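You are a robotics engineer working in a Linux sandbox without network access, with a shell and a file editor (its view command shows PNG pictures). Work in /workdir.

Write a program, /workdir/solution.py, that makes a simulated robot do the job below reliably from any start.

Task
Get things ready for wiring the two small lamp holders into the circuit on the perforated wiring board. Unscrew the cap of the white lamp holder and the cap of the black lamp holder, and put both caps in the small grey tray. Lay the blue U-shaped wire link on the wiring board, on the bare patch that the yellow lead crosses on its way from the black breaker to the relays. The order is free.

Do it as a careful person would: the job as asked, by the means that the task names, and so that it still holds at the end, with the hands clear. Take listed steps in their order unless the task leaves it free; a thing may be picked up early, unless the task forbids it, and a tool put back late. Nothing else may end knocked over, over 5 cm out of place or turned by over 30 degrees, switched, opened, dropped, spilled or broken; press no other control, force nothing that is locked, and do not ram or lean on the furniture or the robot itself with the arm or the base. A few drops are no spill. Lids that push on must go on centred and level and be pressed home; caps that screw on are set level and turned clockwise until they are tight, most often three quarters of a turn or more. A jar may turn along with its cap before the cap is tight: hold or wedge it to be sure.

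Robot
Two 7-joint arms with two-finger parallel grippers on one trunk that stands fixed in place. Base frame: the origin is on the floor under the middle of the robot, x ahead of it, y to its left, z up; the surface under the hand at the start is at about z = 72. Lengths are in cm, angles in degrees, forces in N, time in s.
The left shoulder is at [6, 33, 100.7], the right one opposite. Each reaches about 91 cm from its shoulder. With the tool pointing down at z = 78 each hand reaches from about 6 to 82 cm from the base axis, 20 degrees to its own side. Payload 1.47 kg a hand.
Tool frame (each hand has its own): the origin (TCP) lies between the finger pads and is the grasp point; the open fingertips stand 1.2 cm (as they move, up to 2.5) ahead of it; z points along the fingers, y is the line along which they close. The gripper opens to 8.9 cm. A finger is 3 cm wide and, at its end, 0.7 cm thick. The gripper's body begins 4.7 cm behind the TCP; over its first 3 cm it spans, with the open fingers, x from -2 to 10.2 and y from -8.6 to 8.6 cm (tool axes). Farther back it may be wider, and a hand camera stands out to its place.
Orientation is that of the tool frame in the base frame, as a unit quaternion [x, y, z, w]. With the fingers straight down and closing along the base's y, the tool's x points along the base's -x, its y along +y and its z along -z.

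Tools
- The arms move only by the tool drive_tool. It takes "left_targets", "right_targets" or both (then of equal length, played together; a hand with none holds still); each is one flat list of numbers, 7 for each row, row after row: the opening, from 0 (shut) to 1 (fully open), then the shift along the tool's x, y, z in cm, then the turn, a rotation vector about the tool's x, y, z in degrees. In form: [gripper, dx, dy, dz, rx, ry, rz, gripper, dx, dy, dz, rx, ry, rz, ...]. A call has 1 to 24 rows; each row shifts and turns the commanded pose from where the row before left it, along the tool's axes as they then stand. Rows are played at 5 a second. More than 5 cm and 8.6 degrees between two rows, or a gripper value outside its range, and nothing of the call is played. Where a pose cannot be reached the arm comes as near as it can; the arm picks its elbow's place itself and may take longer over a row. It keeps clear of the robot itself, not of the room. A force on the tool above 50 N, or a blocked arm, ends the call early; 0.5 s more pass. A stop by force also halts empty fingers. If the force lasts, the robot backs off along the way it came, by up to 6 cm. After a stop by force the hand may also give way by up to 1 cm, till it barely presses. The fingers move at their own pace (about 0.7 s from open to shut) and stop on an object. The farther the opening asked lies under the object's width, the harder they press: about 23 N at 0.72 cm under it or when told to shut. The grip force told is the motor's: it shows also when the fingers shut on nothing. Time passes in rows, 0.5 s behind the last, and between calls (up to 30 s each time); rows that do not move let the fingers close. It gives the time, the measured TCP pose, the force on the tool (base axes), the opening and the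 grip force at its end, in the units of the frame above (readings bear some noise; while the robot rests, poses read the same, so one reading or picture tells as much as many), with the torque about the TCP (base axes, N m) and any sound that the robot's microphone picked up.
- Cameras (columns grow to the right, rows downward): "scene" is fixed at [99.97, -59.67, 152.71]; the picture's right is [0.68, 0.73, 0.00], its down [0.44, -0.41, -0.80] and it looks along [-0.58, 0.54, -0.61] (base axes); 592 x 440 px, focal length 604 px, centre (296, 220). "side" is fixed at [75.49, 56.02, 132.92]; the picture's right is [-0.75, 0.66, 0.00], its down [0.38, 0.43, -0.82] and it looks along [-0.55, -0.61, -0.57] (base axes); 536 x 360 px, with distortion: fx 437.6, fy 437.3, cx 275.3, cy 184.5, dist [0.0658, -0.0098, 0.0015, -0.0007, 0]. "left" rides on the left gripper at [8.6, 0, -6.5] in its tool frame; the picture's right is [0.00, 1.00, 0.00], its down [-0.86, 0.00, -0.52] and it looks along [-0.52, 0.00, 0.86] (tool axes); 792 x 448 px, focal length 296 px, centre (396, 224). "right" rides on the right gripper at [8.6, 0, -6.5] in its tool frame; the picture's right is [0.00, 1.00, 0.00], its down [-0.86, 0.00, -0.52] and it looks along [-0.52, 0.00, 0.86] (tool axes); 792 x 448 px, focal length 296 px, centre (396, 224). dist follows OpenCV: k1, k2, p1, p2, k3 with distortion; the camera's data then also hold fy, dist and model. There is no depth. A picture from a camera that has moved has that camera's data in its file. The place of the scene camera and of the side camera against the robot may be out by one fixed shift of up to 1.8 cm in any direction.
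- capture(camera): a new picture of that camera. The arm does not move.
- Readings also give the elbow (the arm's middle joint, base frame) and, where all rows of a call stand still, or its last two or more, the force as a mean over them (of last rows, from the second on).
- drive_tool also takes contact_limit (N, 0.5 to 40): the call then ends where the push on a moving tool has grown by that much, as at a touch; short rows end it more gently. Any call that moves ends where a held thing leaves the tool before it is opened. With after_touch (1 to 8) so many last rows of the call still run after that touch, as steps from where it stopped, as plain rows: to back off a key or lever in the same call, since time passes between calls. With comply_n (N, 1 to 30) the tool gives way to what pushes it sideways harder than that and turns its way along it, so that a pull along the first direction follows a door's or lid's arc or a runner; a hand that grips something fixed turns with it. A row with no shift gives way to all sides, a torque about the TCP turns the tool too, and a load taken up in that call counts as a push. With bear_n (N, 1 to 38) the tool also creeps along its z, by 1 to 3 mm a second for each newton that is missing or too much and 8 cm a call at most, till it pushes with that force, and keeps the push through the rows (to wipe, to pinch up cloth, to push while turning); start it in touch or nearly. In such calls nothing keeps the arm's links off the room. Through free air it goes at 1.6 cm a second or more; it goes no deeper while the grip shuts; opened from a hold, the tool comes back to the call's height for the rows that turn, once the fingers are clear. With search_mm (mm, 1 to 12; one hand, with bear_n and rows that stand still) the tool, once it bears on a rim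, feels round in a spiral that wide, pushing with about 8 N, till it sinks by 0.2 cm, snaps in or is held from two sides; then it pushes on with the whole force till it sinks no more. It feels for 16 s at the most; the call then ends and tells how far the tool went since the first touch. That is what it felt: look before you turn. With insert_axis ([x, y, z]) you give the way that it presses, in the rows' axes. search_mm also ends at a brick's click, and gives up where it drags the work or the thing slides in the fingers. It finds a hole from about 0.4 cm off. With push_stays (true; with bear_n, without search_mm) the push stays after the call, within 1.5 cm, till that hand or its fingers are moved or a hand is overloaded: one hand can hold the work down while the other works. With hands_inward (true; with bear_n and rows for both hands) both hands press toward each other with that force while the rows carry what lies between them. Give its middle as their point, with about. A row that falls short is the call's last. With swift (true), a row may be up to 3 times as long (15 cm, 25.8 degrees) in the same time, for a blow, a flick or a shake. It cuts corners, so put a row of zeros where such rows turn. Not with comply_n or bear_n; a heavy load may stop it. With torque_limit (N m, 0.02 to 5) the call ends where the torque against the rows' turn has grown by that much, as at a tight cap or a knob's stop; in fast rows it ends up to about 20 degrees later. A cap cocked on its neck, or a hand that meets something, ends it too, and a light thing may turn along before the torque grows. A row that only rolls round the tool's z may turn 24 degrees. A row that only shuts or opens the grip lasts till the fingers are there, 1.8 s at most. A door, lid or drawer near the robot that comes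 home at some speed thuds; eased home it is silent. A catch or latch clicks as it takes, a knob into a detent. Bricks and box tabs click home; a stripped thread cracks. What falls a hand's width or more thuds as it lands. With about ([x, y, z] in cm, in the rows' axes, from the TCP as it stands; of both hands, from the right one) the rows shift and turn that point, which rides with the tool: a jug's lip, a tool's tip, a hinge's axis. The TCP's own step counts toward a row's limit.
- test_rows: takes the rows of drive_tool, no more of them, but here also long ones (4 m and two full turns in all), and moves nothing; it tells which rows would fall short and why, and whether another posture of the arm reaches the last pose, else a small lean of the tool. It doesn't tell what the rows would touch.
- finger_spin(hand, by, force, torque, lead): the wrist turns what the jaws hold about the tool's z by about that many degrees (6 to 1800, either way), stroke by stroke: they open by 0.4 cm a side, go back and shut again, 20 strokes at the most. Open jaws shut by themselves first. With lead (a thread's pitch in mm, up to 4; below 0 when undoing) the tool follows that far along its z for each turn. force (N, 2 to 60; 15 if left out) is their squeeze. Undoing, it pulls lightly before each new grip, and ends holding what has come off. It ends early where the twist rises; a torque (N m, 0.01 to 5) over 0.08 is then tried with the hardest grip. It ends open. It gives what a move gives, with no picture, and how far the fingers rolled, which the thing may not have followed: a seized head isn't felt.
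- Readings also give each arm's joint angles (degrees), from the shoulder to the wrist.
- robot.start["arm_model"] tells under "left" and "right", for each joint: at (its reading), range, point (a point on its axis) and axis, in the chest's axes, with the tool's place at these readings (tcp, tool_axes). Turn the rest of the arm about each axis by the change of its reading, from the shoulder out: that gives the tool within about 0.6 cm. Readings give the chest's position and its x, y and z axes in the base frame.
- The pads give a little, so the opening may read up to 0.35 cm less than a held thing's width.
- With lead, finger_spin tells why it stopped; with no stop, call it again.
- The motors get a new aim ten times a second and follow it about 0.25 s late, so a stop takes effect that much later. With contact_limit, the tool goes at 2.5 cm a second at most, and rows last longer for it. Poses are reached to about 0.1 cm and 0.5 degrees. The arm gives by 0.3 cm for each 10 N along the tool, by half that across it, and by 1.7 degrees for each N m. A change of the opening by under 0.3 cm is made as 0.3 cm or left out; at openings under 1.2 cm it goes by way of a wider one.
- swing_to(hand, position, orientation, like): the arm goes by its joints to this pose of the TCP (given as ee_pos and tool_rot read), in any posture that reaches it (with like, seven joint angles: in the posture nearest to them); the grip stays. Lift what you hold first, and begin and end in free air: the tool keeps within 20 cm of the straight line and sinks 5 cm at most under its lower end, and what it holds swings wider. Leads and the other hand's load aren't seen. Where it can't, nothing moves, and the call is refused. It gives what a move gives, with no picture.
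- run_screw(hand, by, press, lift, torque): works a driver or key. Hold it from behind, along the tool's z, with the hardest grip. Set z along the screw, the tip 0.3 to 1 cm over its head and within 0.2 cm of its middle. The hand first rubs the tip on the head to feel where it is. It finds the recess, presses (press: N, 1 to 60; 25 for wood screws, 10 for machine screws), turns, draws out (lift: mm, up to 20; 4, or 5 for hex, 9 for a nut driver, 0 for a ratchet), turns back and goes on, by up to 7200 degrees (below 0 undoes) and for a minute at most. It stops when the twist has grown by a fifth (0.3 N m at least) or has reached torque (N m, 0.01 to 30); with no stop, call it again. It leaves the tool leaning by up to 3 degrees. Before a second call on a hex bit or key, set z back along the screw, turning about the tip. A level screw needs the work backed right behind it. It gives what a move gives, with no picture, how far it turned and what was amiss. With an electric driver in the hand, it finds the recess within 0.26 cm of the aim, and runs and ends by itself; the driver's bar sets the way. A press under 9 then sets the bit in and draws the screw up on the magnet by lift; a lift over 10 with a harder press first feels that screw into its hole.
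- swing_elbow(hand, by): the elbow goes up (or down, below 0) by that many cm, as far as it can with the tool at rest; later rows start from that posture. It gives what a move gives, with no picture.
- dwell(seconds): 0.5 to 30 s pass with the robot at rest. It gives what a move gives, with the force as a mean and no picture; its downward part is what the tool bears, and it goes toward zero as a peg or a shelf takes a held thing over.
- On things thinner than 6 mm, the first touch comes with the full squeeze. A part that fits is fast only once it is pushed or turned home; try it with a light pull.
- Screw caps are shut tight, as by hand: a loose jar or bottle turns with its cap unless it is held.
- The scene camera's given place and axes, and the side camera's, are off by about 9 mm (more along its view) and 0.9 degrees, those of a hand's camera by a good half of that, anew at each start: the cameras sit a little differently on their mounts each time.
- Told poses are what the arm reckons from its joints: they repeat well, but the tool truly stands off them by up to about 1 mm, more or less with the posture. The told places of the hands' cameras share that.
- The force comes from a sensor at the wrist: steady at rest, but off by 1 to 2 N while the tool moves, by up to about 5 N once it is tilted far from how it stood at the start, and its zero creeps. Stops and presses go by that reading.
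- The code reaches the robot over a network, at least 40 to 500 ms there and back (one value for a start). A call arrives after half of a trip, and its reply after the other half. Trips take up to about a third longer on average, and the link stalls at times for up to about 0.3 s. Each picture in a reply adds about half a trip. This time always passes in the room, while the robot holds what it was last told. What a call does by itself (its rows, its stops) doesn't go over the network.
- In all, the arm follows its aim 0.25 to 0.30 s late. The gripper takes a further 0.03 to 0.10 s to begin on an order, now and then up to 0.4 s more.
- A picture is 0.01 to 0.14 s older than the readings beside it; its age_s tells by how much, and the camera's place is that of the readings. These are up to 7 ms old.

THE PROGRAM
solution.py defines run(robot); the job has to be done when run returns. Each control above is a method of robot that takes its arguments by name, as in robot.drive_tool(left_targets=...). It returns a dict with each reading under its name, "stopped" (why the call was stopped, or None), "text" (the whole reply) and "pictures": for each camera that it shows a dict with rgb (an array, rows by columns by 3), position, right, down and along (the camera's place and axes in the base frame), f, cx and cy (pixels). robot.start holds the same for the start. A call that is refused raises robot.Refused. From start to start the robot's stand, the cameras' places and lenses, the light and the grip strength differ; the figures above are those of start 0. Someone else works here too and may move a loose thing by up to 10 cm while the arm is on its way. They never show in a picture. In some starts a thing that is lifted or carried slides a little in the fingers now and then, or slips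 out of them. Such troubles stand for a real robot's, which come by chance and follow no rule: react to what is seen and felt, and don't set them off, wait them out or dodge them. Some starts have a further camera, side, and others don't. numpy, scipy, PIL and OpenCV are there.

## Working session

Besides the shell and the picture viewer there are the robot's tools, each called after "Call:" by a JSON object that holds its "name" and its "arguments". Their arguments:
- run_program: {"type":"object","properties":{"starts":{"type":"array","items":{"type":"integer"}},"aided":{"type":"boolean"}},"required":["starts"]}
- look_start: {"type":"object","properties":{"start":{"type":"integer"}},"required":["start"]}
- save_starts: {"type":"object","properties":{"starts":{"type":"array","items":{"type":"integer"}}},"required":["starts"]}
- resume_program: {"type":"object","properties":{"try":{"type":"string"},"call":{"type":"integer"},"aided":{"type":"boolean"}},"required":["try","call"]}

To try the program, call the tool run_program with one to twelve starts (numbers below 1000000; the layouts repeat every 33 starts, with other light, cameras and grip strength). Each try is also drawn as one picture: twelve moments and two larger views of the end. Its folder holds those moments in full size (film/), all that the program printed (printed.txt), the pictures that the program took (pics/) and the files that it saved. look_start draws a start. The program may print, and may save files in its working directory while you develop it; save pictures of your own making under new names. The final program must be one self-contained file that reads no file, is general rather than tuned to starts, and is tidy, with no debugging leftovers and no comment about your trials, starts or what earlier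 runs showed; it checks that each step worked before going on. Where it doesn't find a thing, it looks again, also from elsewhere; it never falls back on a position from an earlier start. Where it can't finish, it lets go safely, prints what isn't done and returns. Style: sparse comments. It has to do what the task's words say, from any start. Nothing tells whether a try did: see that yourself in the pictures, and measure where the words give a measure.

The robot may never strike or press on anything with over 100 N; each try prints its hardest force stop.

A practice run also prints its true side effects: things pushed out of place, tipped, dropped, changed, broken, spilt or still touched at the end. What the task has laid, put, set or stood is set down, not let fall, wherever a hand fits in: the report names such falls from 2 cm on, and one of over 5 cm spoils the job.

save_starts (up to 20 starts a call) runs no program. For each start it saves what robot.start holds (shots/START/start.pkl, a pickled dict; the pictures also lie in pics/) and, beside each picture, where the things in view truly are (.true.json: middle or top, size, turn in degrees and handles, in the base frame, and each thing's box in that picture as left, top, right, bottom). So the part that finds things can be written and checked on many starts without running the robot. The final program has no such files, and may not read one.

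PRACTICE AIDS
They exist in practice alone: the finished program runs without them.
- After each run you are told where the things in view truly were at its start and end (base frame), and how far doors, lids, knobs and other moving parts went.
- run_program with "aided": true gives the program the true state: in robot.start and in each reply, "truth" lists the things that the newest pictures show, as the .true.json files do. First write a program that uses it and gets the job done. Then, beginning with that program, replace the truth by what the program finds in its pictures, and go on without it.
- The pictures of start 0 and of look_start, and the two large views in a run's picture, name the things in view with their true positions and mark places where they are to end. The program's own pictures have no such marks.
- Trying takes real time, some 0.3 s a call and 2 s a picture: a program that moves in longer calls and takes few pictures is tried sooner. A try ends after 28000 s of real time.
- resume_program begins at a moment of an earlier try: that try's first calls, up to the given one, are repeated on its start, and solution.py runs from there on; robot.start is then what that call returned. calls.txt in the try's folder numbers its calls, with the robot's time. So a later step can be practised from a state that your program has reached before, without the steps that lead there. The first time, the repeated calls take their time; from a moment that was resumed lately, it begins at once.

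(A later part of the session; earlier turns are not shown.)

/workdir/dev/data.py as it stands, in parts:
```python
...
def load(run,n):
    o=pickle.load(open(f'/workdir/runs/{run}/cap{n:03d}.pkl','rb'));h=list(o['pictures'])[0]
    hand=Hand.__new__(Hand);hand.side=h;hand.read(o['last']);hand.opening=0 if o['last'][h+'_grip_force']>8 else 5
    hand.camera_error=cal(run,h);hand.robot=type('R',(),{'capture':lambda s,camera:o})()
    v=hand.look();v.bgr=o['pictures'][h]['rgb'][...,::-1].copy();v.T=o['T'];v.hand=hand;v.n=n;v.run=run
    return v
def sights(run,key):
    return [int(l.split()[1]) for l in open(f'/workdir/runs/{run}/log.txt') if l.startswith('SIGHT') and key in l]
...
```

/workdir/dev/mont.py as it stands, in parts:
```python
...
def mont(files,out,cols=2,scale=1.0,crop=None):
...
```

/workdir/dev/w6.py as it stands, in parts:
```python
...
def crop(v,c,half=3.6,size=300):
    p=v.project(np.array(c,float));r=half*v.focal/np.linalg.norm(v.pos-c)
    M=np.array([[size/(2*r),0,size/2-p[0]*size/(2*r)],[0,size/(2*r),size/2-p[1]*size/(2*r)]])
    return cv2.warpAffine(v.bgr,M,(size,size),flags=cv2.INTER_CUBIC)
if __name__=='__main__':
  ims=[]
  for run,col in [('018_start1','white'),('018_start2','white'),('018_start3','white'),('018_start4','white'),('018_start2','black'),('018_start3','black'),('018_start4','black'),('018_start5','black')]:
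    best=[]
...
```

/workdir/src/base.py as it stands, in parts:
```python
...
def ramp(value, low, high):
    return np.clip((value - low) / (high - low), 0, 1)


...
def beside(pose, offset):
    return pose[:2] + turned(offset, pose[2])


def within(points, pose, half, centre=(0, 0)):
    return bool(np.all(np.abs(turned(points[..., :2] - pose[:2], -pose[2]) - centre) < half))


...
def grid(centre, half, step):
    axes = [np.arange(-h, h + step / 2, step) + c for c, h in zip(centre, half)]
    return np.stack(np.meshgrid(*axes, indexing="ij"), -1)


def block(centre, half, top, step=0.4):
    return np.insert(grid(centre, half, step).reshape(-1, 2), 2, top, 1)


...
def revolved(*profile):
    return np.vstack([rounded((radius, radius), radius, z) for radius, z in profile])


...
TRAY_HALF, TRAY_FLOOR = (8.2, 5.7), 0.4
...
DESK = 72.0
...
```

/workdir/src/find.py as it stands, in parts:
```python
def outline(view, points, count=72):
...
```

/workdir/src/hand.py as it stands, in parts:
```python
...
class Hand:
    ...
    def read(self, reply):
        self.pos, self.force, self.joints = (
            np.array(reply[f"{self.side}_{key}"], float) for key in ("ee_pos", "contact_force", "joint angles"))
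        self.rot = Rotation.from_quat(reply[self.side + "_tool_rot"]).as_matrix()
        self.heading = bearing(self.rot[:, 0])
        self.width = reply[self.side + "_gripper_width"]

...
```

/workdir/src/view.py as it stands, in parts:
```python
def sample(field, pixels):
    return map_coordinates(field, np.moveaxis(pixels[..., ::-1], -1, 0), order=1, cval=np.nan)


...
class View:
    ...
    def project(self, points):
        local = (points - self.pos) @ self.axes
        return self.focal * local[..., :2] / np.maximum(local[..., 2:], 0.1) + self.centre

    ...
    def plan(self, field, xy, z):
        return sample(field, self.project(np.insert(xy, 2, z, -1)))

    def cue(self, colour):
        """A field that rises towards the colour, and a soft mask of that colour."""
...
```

```bash
cd /workdir && cat > dev/w7.py <<'E'
exec(open('/workdir/dev/data.py').read())
ims=[]
for run in [f'017_start{s}' for s in(13,14,17,21,22,23)]+['018_start5','018_start6','018_start1']:
    n=sights(run,'white cap in tray')[-1];v=load(run,n);t=v.T['grey link tray'];tray=np.r_[t['centre'][:2],t['yaw']];c=v.T['white holder cap']['centre']
    P=lambda xy,z:np.stack([v.plan(v.logs[...,k],xy,z) for k in range(3)],-1)
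    fl=P(beside(tray,grid((0,0),(7,4.5),0.2).reshape(-1,2)),72.4);cp=P(revolved((0.7,0),(1.0,0),(1.3,0))[:,:2]+c[:2],73.9)
    f=lambda a:np.percentile(a,[10,50,90]).round(3)
    m=np.nanmedian(fl,0)
    print(run,'r-b floor',f(fl[:,0]-fl[:,2]-(m[0]-m[2])),'cap',f(cp[:,0]-cp[:,2]-(m[0]-m[2])),'| g-b floor',f(fl[:,1]-fl[:,2]-(m[1]-m[2])),'cap',f(cp[:,1]-cp[:,2]-(m[1]-m[2])),'| light',f(cp[:,1]-m[1]))
    xy=beside(tray,grid((0,0),(9,6.5),0.06));L=P(xy,73.9)
    gb=L[...,1]-L[...,2]-(m[1]-m[2])
    ims.append(np.hstack([np.uint8(np.clip(np.exp(np.nan_to_num(L))-10,0,255))[...,::-1],np.dstack([np.uint8(np.nan_to_num(ramp(gb,-0.03,0.1))*255)]*3)]))
mont(ims,'viz/a.png',3,1.0)
E
python3 dev/w7.py
```

```text
017_start13 r-b floor [-0.06 -0.04  0.06] cap [-0.05 -0.02  0.01] | g-b floor [-0.02 -0.01  0.02] cap [-0.01  0.01  0.03] | light [0.08 0.2  0.36]
017_start14 r-b floor [-0.07 -0.04  0.06] cap [-0.06 -0.04 -0.01] | g-b floor [-0.03 -0.01  0.03] cap [-0.01  0.    0.03] | light [0.04 0.18 0.37]
017_start17 r-b floor [-0.07 -0.03  0.08] cap [-0.08 -0.05 -0.01] | g-b floor [-0.03 -0.01  0.03] cap [-0.02 -0.01  0.02] | light [0.04 0.28 0.37]
017_start21 r-b floor [-0.06 -0.02  0.07] cap [-0.05 -0.02  0.01] | g-b floor [-0.02 -0.01  0.03] cap [-0.    0.    0.03] | light [-0.07  0.13  0.24]
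017_start22 r-b floor [-0.07 -0.04  0.05] cap [-0.05 -0.03  0.  ] | g-b floor [-0.02 -0.01  0.03] cap [0.   0.02 0.04] | light [0.02 0.13 0.36]
017_start23 r-b floor [-0.06 -0.03  0.09] cap [-0.05 -0.03  0.01] | g-b floor [-0.03 -0.01  0.03] cap [-0.01  0.    0.02] | light [0.12 0.27 0.4 ]
018_start5 r-b floor [-0.05 -0.03  0.04] cap [-0.04 -0.02  0.02] | g-b floor [-0.02 -0.    0.03] cap [-0.    0.01  0.04] | light [0.04 0.21 0.28]
018_start6 r-b floor [-0.06 -0.03  0.08] cap [-0.05 -0.03  0.  ] | g-b floor [-0.03 -0.01  0.03] cap [-0.01  0.01  0.03] | light [0.04 0.18 0.37]
018_start1 r-b floor [-0.06 -0.04  0.05] cap [-0.1  -0.03  0.  ] | g-b floor [-0.02 -0.01  0.02] cap [-0.04  0.    0.02] | light [-0.39  0.27  0.41]
```

View /workdir/viz/a.png

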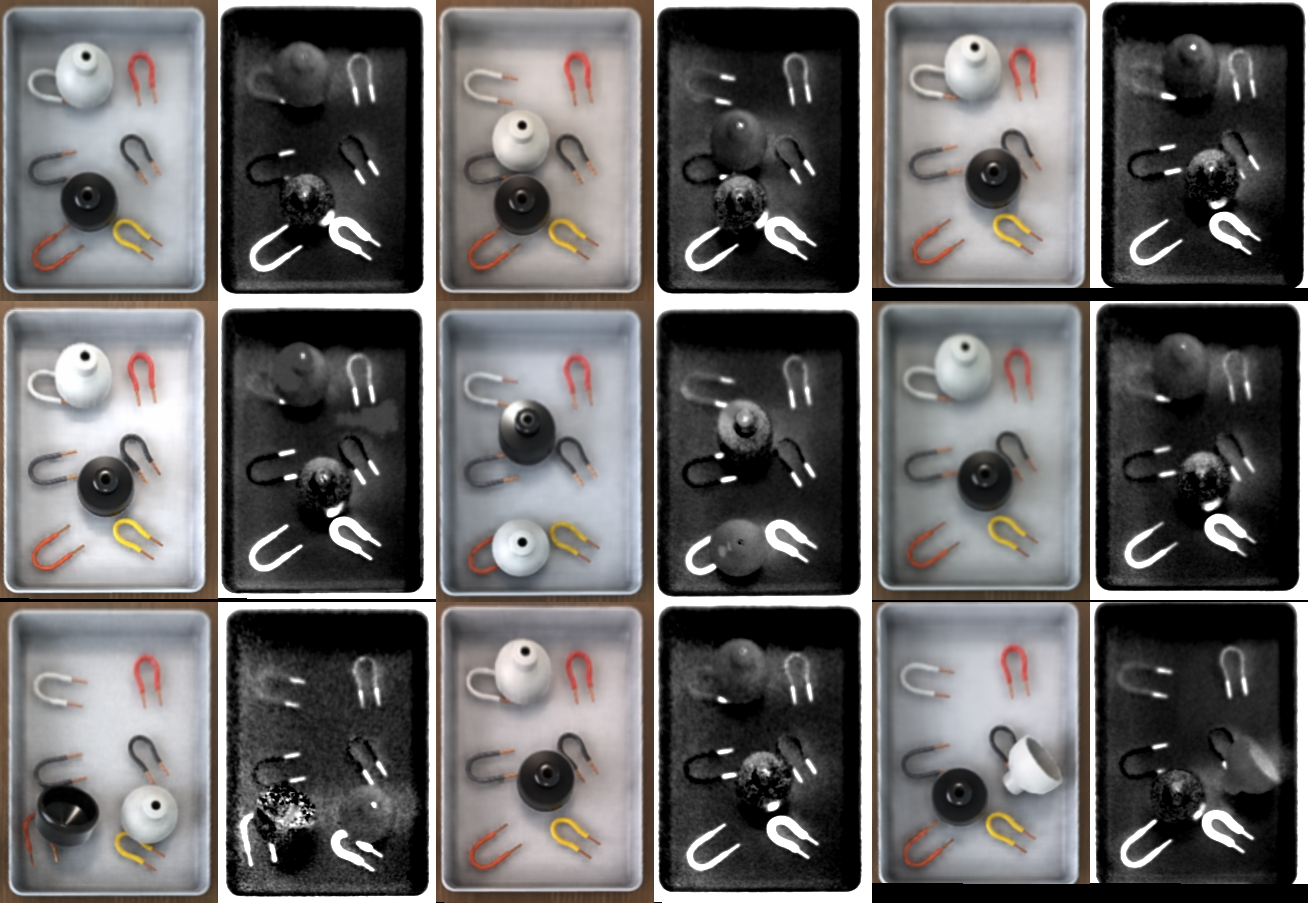

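```bash
cd /workdir && cat > dev/w8.py <<'E'
exec(open('/workdir/dev/w6.py').read().split("if __name__")[0])
CUPS = {"black": revolved((1.72, 0), (1.72, 1.8), (1.5, 2.0)),
        "white": revolved((1.72, 0), (1.68, 0.6), (1.5, 1.2), (1.15, 1.75), (0.7, 2.05))}
BOSS = revolved((0.68, 2.0), (0.68, 2.7))
RESTS = {colour: [(0, 0)] + [(tilt, yaw) for tilt in (90, shoulder) for yaw in range(0, 360, 20)]
         for colour, shoulder in (("black", 138), ("white", 122))}
def cap_outline(view, colour, rest, place):
    turn = Rotation.from_euler("yz", rest, degrees=True)
    cup, boss = (turn.apply(part - [0, 0, 1.35]) for part in (CUPS[colour], BOSS))
    place = place - [0, 0, min(cup[:, 2].min(), boss[:, 2].min())]
    parts = outline(view, cup + place, 44), outline(view, boss + place, 18)
    free = [((rim[:, None] - other) * out).sum(2).max(1) > 0 for (rim, _), (other, out) in zip(parts, parts[::-1])]
    return np.concatenate(parts, 1)[:, np.concatenate(free)]
SOFT=0.2
def fit_cap(view, colour, place, half, step):
    field, mask = view.cue(colour) if not hasattr(view,'_c'+colour) else getattr(view,'_c'+colour)
    setattr(view,'_c'+colour,(field,mask))
    spots = block(place[:2], (half, half), place[2] + 1.5, step)
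    shifts = (view.project(spots) - view.project(spots.mean(0)))[:, None]
    gap = max(1.3, 0.7 * step * view.focal / np.linalg.norm(view.pos - place))
    fits = []
    for rest in RESTS[colour]:
        rim, out = cap_outline(view, colour, rest, place)
        edge = sample(field, rim + shifts - gap * out) - sample(field, rim + shifts + gap * out)
        edge = np.tanh(np.nan_to_num(edge) / SOFT)
        inside = np.nan_to_num(sample(mask, 0.6 * rim + 0.4 * rim.mean(0) + shifts)).mean(1)
        score = np.maximum(edge, -0.6 * edge).mean(1) * ramp(inside, 0.1, 0.5)
        fits.append((score.max(), *spots[score.argmax(), :2]))
    return np.array(fits)
def draw(v,colour,rest,place):
    rim,out=cap_outline(v,colour,rest,np.array(place));b=v.bgr;v.bgr=b.copy()
    im=crop(v,np.array(place)+[0,0,1.5]);v.bgr=b
    c=np.array(place)+[0,0,1.5];p=v.project(c);r=3.6*v.focal/np.linalg.norm(v.pos-c)
    for q in (rim-p)*150/r+150: cv2.circle(im,tuple(np.int32(q)),1,(0,0,255),-1)
    return im
def floor_of(v,c):
    t=v.T['grey link tray'];return DESK+TRAY_FLOOR*within(np.array(c),np.r_[t['centre'][:2],t['yaw']],TRAY_HALF)
if __name__=='__main__':
  ims=[]
  for run,col,ns in [('018_start1','white',(1307,1303)),('018_start2','white',(1561,1603)),('018_start3','white',(1124,1180)),('018_start4','white',(1702,1744)),('018_start2','black',(703,243)),('018_start3','black',(779,918)),('018_start4','black',(397,1702)),('018_start5','black',(300,)),('018_start5','white',(300,))]:
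    for n in ns:
        v=load(run,n);t=v.T[col+' holder cap'];c=t['centre'];z=floor_of(v,c);t0=time.time()
        f=fit_cap(v,col,np.r_[c[:2],z],1.2,0.1);k=f[:,0].argmax()
        im=draw(v,col,RESTS[col][k],[*f[k,1:],z]);cv2.putText(im,f"{RESTS[col][k]} s{f[k,0]:.2f} up{f[0,0]:.2f} true t{t['tilt']}",(2,14),0,0.5,(0,255,255),1);ims.append(im)
  print(time.time()-t0);mont(ims,'viz/a.png',4,1.0)
E
python3 dev/w8.py
```

```text
0.15259933471679688
```

View /workdir/viz/a.png

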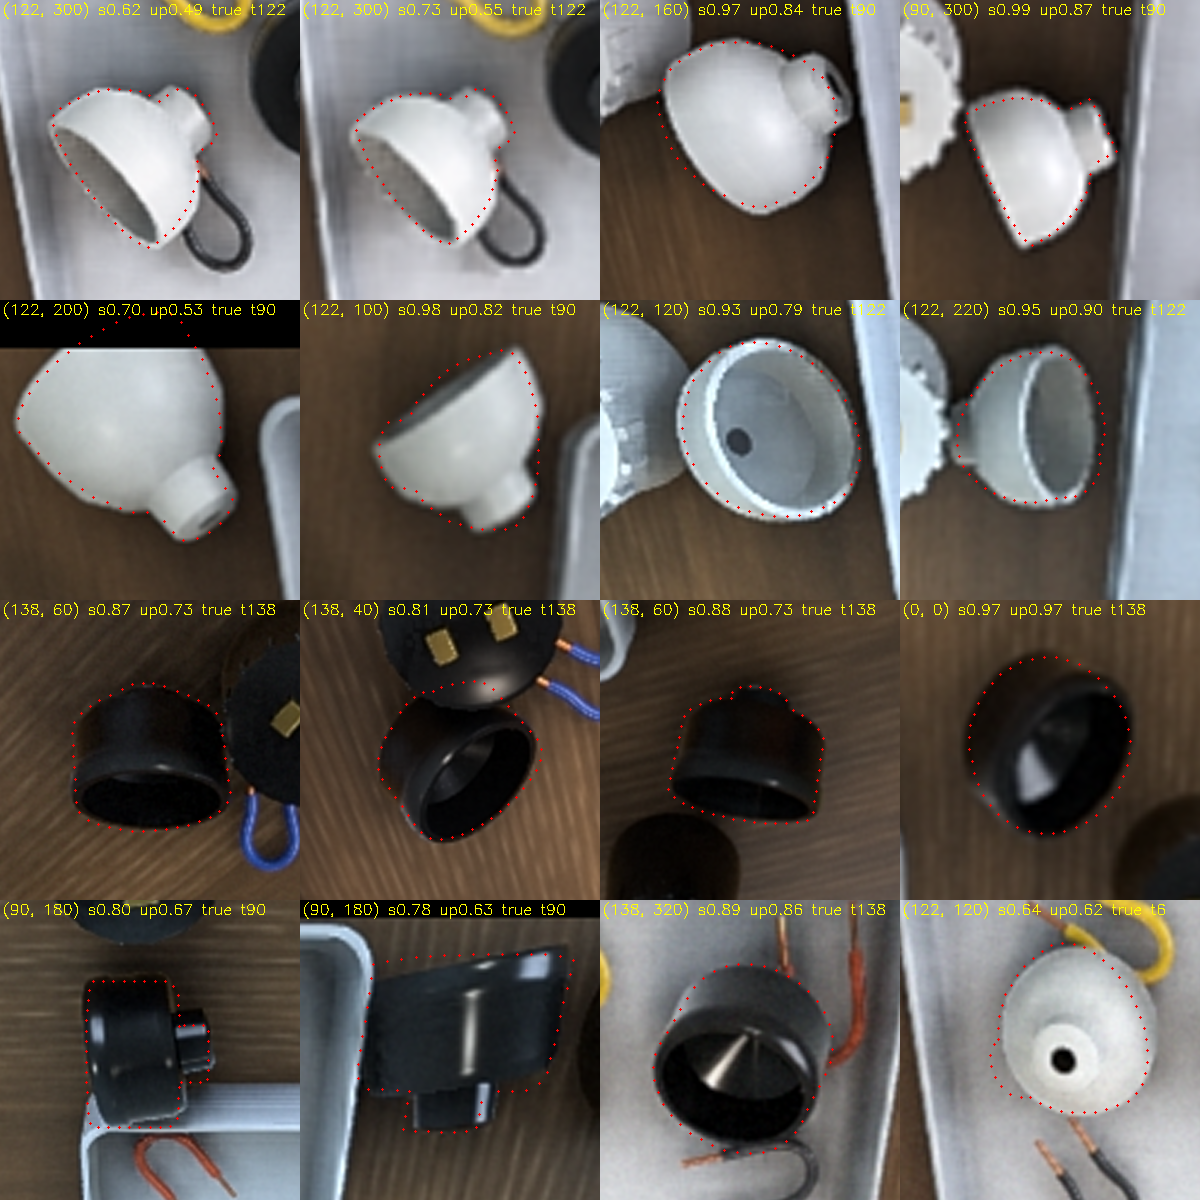

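```bash
cd /workdir && wc -l src/*.py && cat src/base.py src/view.py
```

```text
  105 src/base.py
  145 src/find.py
  135 src/hand.py
  254 src/job.py
   95 src/view.py
  734 total
"""Unscrews both lamp holder caps into the tray and lays the blue link on the wiring board.

Lengths are in cm, angles in degrees, forces in N. A pose is (x, y, yaw) on the desk.
A heading is the direction from the downward hand to its camera.
"""
import cv2
import numpy as np
from scipy.ndimage import map_coordinates
from scipy.optimize import minimize
from scipy.spatial.transform import Rotation


class Setback(Exception):
    pass


def wrap(angle, period=360):
    return (angle + period / 2) % period - period / 2


def direction(angle):
    return np.array([np.cos(np.radians(angle)), np.sin(np.radians(angle))])


def bearing(vector):
    return np.degrees(np.arctan2(vector[1], vector[0]))


def apart(a, b):
    return np.hypot(a[0] - b[0], a[1] - b[1])


def ramp(value, low, high):
    return np.clip((value - low) / (high - low), 0, 1)


def turned(xy, angle):
    c, s = direction(angle)
    return np.asarray(xy) @ np.array([[c, s], [-s, c]])


def beside(pose, offset):
    return pose[:2] + turned(offset, pose[2])


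def within(points, pose, half, centre=(0, 0)):
    return bool(np.all(np.abs(turned(points[..., :2] - pose[:2], -pose[2]) - centre) < half))


def placed(shape, pose):
    return np.column_stack([beside(pose, shape[:, :2]), shape[:, 2] + DESK])


def grid(centre, half, step):
    axes = [np.arange(-h, h + step / 2, step) + c for c, h in zip(centre, half)]
    return np.stack(np.meshgrid(*axes, indexing="ij"), -1)


def block(centre, half, top, step=0.4):
    return np.insert(grid(centre, half, step).reshape(-1, 2), 2, top, 1)


def rounded(half, radius, z):
    ring = direction(np.arange(7.5, 360, 15)).T
    return np.insert(np.sign(ring) * (np.array(half) - radius) + radius * ring, 2, z, 1)


def revolved(*profile):
    return np.vstack([rounded((radius, radius), radius, z) for radius, z in profile])


# Shapes of the things, each in its own frame, with heights above the desk.
BODY = revolved((1.85, 0), (1.9, 3.5))
CAP = revolved((1.72, 0), (1.72, 1.5), (0.68, 2.7))
HOLDER = np.vstack([BODY, CAP + [0, 0, 3.5]])
LINK = np.array([(x, side * y) for side in (1, -1) for x, y in (
    (-1.5, 0.1), (-1.4, 0.35), (-1.2, 0.53), (-0.9, 0.63), (-0.55, 0.66), (-0.2, 0.6), (0.15, 0.54), (0.5, 0.52))])
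TRAY = np.vstack([rounded((8.3, 5.8), 1, 0), rounded((8.5, 6), 1, 2.2)])
TRAY_HALF, TRAY_FLOOR = (8.2, 5.7), 0.4
TRAY_WALLS = np.vstack([block((0, side * 5.9), (8.4, 0), 2.2) for side in (1, -1)]
                       + [block((side * 8.4, 0), (0, 5.9), 2.2) for side in (1, -1)])
BOARD = np.vstack([rounded((9.7, 12.25), 1.2, 0), rounded((9.7, 12.25), 1.2, 0.6), rounded((8.9, 11.4), 1, 1.6)])
BOARD_HALF, BOARD_TOP = (9.4, 12.0), 1.6
LEAD = np.array([(-6.6, 12.6, 2.6), (-5.2, 13.9, 2.8), (-3.3, 12.3, 3.2), (-2.3, 10.5, 3.6), (-1.3, 8.7, 4.0),
                 (0.4, 6.5, 5.2), (0.3, 4.0, 6.4), (0.2, 1.5, 7.6)])
BOARD_PARTS = np.vstack([block((0, 0), BOARD_HALF, BOARD_TOP), block((-6, 7.6), (2, 3.4), 5.0),
                         block((-5.9, -1.7), (1.8, 2.6), 3.6), block((4.1, -1.8), (4.2, 4.8), 9.4), LEAD])
PATCH_CENTRE, PATCH_HALF = (2.5, 7.0), (4.2, 3.2)

DESK = 72.0
WORK_AREA = (42.0, 0.0), (18.0, 48.0)
LOOKOUTS = (42, 12), (42, -20), (38, 30), (38, -4), (38, -36), (52, 22), (52, -10)
FULL_OPENING = 8.9
TRAVEL_Z, SURVEY_Z = 88.0, 100.0
ON_HOLDER_Z = DESK + 6.65
COLOURS = "black", "white"
STANDING = "tray", "board", "black holder", "white holder"
CAP_WIDTHS = 3.0, 3.9

# Ways to grasp: offset from the thing, turn against it, opening, drawback.
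CAP_GRASPS = [((0, 0), turn, opening, abs(turn) / 600 + (6.5 - opening) / 5)
              for turn in range(-90, 91, 15) for opening in (6.5, 5.0)]
LINK_GRASPS = [((shift - 0.3, 0), turn, opening, 0.2 * abs(shift) + (3.6 - opening) / 3)
               for shift in (0, -1, 1) for turn in (0, 180) for opening in (3.6, 2.6)]
LINK_GRASPS += [((0, 0), turn, 4.6, 1.0) for turn in (90, -90)]


def sample(field, pixels):
    return map_coordinates(field, np.moveaxis(pixels[..., ::-1], -1, 0), order=1, cval=np.nan)


def seen_mean(values, least=0.5):
    seen = np.isfinite(values)
    return values[seen].sum() / max(seen.sum(), least * len(values))


def climb(score, start, steps):
    start = np.array(start, float)
    simplex = np.vstack([np.zeros(len(steps)), np.eye(len(steps))])
    best = minimize(lambda v: -score(start + v * steps), simplex[0], method="Nelder-Mead",
                    options=dict(initial_simplex=simplex, xatol=0.04, fatol=1e-3))
    return -best.fun, start + best.x * steps


class View:
    def __init__(self, picture, shift=np.zeros(3), turn=np.zeros(3)):
        axes = np.column_stack([picture["right"], picture["down"], picture["along"]])
        self.axes = Rotation.from_rotvec(turn, degrees=True).as_matrix() @ axes
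        self.pos = np.array(picture["position"], float) + shift
        self.focal = picture["f"]
        self.centre = np.array([picture["cx"], picture["cy"]]) - 0.5
        self.logs = np.log(cv2.GaussianBlur(picture["rgb"].astype(np.float32), (0, 0), 0.7) + 10)

    def project(self, points):
        local = (points - self.pos) @ self.axes
        return self.focal * local[..., :2] / np.maximum(local[..., 2:], 0.1) + self.centre

    def hull(self, points):
        return cv2.convexHull(self.project(points).astype(np.float32))[:, 0]

    def hide(self, points):
        mask = np.zeros(self.logs.shape[:2], np.uint8)
        cv2.fillConvexPoly(mask, np.int32(self.hull(points)), 1)
        self.logs[mask > 0] = np.nan

    def plan(self, field, xy, z):
        return sample(field, self.project(np.insert(xy, 2, z, -1)))

    def cue(self, colour):
        """A field that rises towards the colour, and a soft mask of that colour."""
        red, green, blue = np.moveaxis(self.logs, 2, 0)
        greenness = 2 * green - red - blue
        if colour == "blue":
            return blue - red, ramp(blue - np.maximum(red, green - 0.1), 0.15, 0.45)
        if colour == "yellow":
            return green - blue, ramp(greenness, 0.15, 0.35) * (red > green - 0.05)
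        wooden = (red - blue > 0.2) & (red - blue < 1.0) & (red - green > 0.1) & (green - blue > 0.03)
        wood_red, _, wood_blue = np.median(self.logs[wooden], 0) if wooden.any() else np.zeros(3)
        if colour == "black":
            return 1.2 * blue - 2.2 * red, ramp(wood_red - np.maximum(red, blue), 0.3, 0.7)
        cooler = (wood_red - wood_blue) - (red - blue)
        neutral = ramp(cooler, 0.28, 0.42) * ramp(cooler, 0.95, 0.75) * ramp(abs(greenness), 0.3, 0.2)
        return 2 * blue - red, neutral * ramp(blue - wood_blue, 0.3, 0.55)


def tip_reach(width):
    return np.sqrt(5.5 ** 2 - (width / 2 - 0.85) ** 2) - 2.98


def calibrate(picture, pos, rot, width):
    """The hand camera's mounting error (shift and turn, tool axes), from the outline of the fingers."""
    y, tip = width / 2, tip_reach(width)
    edges = [((1.42, y + 0.15, tip), (1.42, y + 0.5, tip), (0, 0, 1), 4),
             ((1.1, y, tip), (-1.0, y, tip), (0, 0, 1), 10),
             ((-1.52, y, tip - 0.5), (-1.52, y, tip - 3), (-1, 0, 0), 10),
             ((1.55, y + 0.65, tip - 0.3), (1.55, y + 0.65, tip - 1.1), (0, 1, 0), 6)]
    rim = np.array([[p, p + np.subtract(b, a) / 100, p + np.divide(out, 100)]
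                    for a, b, out, count in edges for p in np.linspace(a, b, count)])
    rim = np.vstack([rim, rim * [1, -1, 1]]) @ rot.T + pos
    view = View(picture)
    at, along, out = np.moveaxis(view.project(rim), 1, 0)
    normal = (along - at)[:, ::-1] * [1, -1]
    normal *= (np.sign(np.sum((out - at) * normal, 1)) / np.linalg.norm(normal, axis=1))[:, None]
    light = view.logs.max(2)

    def contrast(points, field, gap):
        pixels = view.project(points)
        step = sample(field, pixels + gap * normal) - sample(field, pixels - gap * normal)
        return np.tanh(np.nan_to_num(step) / 0.6).mean(-1)

    def score(error):
        turn = Rotation.from_rotvec(error[3:], degrees=True).as_matrix()
        points = (rim[:, 0] - view.pos - error[:3]) @ turn + view.pos
        return contrast(points, light, 1) - 0.02 * np.sum(error[3:] ** 2)

    shifts = grid((0, 0, 0), (1.5, 1.5, 1.8), 0.12).reshape(-1, 1, 3)
    coarse = shifts[contrast(rim[:, 0] - shifts, cv2.GaussianBlur(light, (0, 0), 2), 3).argmax(), 0]
    quality, error = climb(score, [*coarse, 0, 0, 0], np.array([0.06] * 3 + [0.3] * 3))
    LOG('calibration', quality, error)
    return error.reshape(2, 3) @ rot
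```

```bash
cd /workdir && cat src/find.py
```

```text
def outline(view, points, count=72):
    hull = view.hull(points)
    loop = np.vstack([hull, hull[:1]])
    length = np.r_[0, np.cumsum(np.linalg.norm(np.diff(loop, axis=0), axis=1))]
    at = np.linspace(0, length[-1], count, endpoint=False)
    rim = np.column_stack([np.interp(at, length, loop[:, k]) for k in (0, 1)])
    along = np.roll(rim, -1, 0) - np.roll(rim, 1, 0)
    return rim, along[:, ::-1] * [1, -1] / (np.linalg.norm(along, axis=1, keepdims=True) + 1e-6)


def fit_outline(view, cue, shape, pose, turns):
    """Moves a shape's outline onto the edges in the picture. A fit is (score from 0 to 1, pose)."""
    field, mask = cue
    per_cm = view.focal / np.linalg.norm(view.pos - [*pose[:2], DESK])

    def contrast(values, gap):
        rim, out = outline(view, placed(shape, np.r_[values, 0]))
        step = sample(field, rim - gap * out) - sample(field, rim + gap * out)
        return seen_mean(np.tanh(step / 0.45), 0.6)

    values, steps = pose[:2 + turns], np.array([0.5, 0.5, 3])[:2 + turns]
    for gap, scale in ((0.8 * per_cm, 1), (0.3 * per_cm, 0.4), (1.3, 0.15)):
        _, values = climb(lambda v: contrast(v, gap), values, steps * scale)
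    pose = np.r_[values, 0][:3]
    rim, out = outline(view, placed(shape, pose))
    inside = seen_mean(sample(mask, rim - 0.5 * per_cm * out), 0.1)
    outside = seen_mean(1 - sample(mask, rim + 0.8 * per_cm * out), 0.1)
    return max(contrast(values, max(2, 0.2 * per_cm)), 0) * ramp(inside, 0.1, 0.65) * outside, pose


def peaks(view, mask, z, half, margin, angles, area, count):
    """Poses where the mask fills the edge of a rectangle and not its surroundings."""
    xy = grid(area[0], np.add(area[1], max(half) + 4), 0.5)
    plan = np.nan_to_num(view.plan(mask, xy, z) - 0.5)
    offsets = grid((0, 0), [np.ceil(np.hypot(*half) + margin + 2)] * 2, 0.5)
    replies = []
    for angle in angles:
        edge = (np.abs(turned(offsets, -angle)) - half).max(-1)
        inner, outer = (edge < 0) & (edge > -2), (edge > margin) & (edge < margin + 1.5)
        replies.append(cv2.filter2D(plan, -1, inner / inner.sum() - outer / outer.sum()))
    reply, best = np.max(replies, 0), np.argmax(replies, 0)
    reply[(np.abs(xy - area[0]) > area[1]).any(-1)] = 0
    for _ in range(count):
        at = np.unravel_index(reply.argmax(), reply.shape)
        if reply[at] < 0.15:
            return
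        yield np.array([*xy[at], angles[best[at]]])
        reply[np.linalg.norm(xy - xy[at], axis=-1) < 2.5] = 0


def find_box(view, shape):
    cue, (*half, top) = view.cue("white"), shape.max(0)
    return [fit_outline(view, cue, shape, pose, True)
            for pose in peaks(view, cue[1], DESK + top / 2, half, 0.7, range(-90, 90, 5), WORK_AREA, 3)]


def find_board(view):
    """Board outlines, turned so that the yellow lead runs where it belongs."""
    yellow = view.cue("yellow")[1]
    fits = []
    for score, pose in find_box(view, BOARD):
        for turn in (0, 180):
            pixels = view.project(placed(LEAD, pose + [0, 0, turn])[:, None] + block((0, 0), (1.2, 1.2), 0, 0.1))
            share = np.nan_to_num(sample(yellow, pixels)).mean(1)
            if np.sum((share > 0.015) & (share < 0.4)) >= 3:
                fits.append((score, pose + [0, 0, turn]))
    return fits


def find_round(view, colour, shape, area=WORK_AREA):
    cue, height = view.cue(colour), DESK + (shape[:, 2].min() + shape[:, 2].max()) / 2
    return [fit_outline(view, cue, shape, pose, False)
            for pose in peaks(view, cue[1], height, (1.6, 1.6), 1.5, [0], area, 8)]


def body_at(view, colour, pose):
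    """Whether a bare holder's top shows at the pose, judged by the half that its yaw points to."""
    half = beside(pose, grid((0.8, 0), (0.5, 1.0), 0.1).reshape(-1, 2))
    LOG('BODY', colour, seen_mean(view.plan(view.cue(colour)[1], half, DESK + BODY[:, 2].max())))
    return seen_mean(view.plan(view.cue(colour)[1], half, DESK + BODY[:, 2].max())) > 0.45


def find_hole(view, spots, z):
    """The clearest dark hole with a bright rim, as in the top of the white cap."""
    light = view.logs.mean(2)
    middle = view.plan(light, spots, z)
    around = view.plan(light, spots[:, None] + revolved((0.55, 0), (0.8, 0), (1.1, 0))[:, :2], z)
    depth = np.nan_to_num(around.min(1) - middle) * (around.mean(1) > seen_mean(middle) - 0.4)
    return np.clip(depth.max(), 0, 1), np.r_[spots[depth.argmax()], 0]


def find_holder(view, colour):
    fits = find_round(view, colour, HOLDER)
    if colour == "black":
        return fits
    near, top = block((0, 0), (0.8, 0.8), 0, 0.08)[:, :2], DESK + HOLDER[:, 2].max()
    return [((score + find_hole(view, pose[:2] + near, top)[0]) / 2, pose) for score, pose in fits]


def find_cap_in_tray(view, colour, tray):
    spots = beside(tray, block((0, 0), (7.2, 4.7), 0, 0.08)[:, :2])
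    if colour == "white":
        return [find_hole(view, spots, DESK + TRAY_FLOOR + CAP[:, 2].max())]
    discs = spots[:, None] + revolved((0.4, 0), (0.9, 0), (1.4, 0))[:, :2]
    share = np.nan_to_num(view.plan(view.cue(colour)[1], discs, DESK + TRAY_FLOOR + 1.3)).mean(1)
    return [(share.max(), np.r_[spots[share.argmax()], 0])]


def find_link(view, floor):
    mask = view.cue("blue")[1]
    xy = grid(*WORK_AREA, 0.12)
    _, _, stats, middles = cv2.connectedComponentsWithStats(np.uint8(view.plan(mask, xy, DESK) > 0.4))
    around = np.vstack([LINK * [1, 0] + [0.6, 0], (LINK + [0.6, 0]) * 1.9 - [0.6, 0]])
    fits = []
    for (*_, width, height, area), middle in zip(stats, middles):
        if not (25 < area < 400 and 10 < max(width, height) < 45):
            continue
        spot = on_desk = xy[0, 0] + 0.12 * middle[::-1]
        for _ in range(2):
            z = floor(spot) + 0.15
            spot = on_desk + (view.pos[:2] - on_desk) * (z - DESK) / (view.pos[2] - DESK)

        def score(pose):
            on, off = (view.plan(mask, beside(pose, points), z) for points in (LINK, around))
            return seen_mean(on, 0.8) - seen_mean(off)

        start = max((np.r_[spot + 0.6 * direction(angle), angle] for angle in range(0, 360, 15)), key=score)
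        fits.append(climb(score, start, np.array([0.15, 0.15, 8])))
    return fits


def free_spot(view, tray, caps):
    """The emptiest place for a cap along the middle of the tray, in the tray's frame."""
    offsets = grid((0, 0), (7.6, 4.0), 0.1)
    xy = beside(tray, offsets)
    plan = np.nan_to_num(np.dstack([view.plan(layer, xy, DESK + TRAY_FLOOR) for layer in np.moveaxis(view.logs, 2, 0)]))
    clutter = np.abs(plan - np.median(plan, (0, 1))).max(2)
    disc = cv2.getStructuringElement(cv2.MORPH_ELLIPSE, (37, 37))
    cost = cv2.filter2D(ramp(clutter, 0.15, 0.4), -1, disc / disc.sum()) + 0.002 * np.linalg.norm(offsets, axis=2)
    for cap in caps:
        cost += ramp(np.abs(turned(xy - cap[:2], -tray[2])[..., 0]), 4.8, 0)
    cost[(np.abs(offsets) > (5.3, 1.1)).any(2)] = np.inf
    return offsets.reshape(-1, 2)[cost.argmin()]
```

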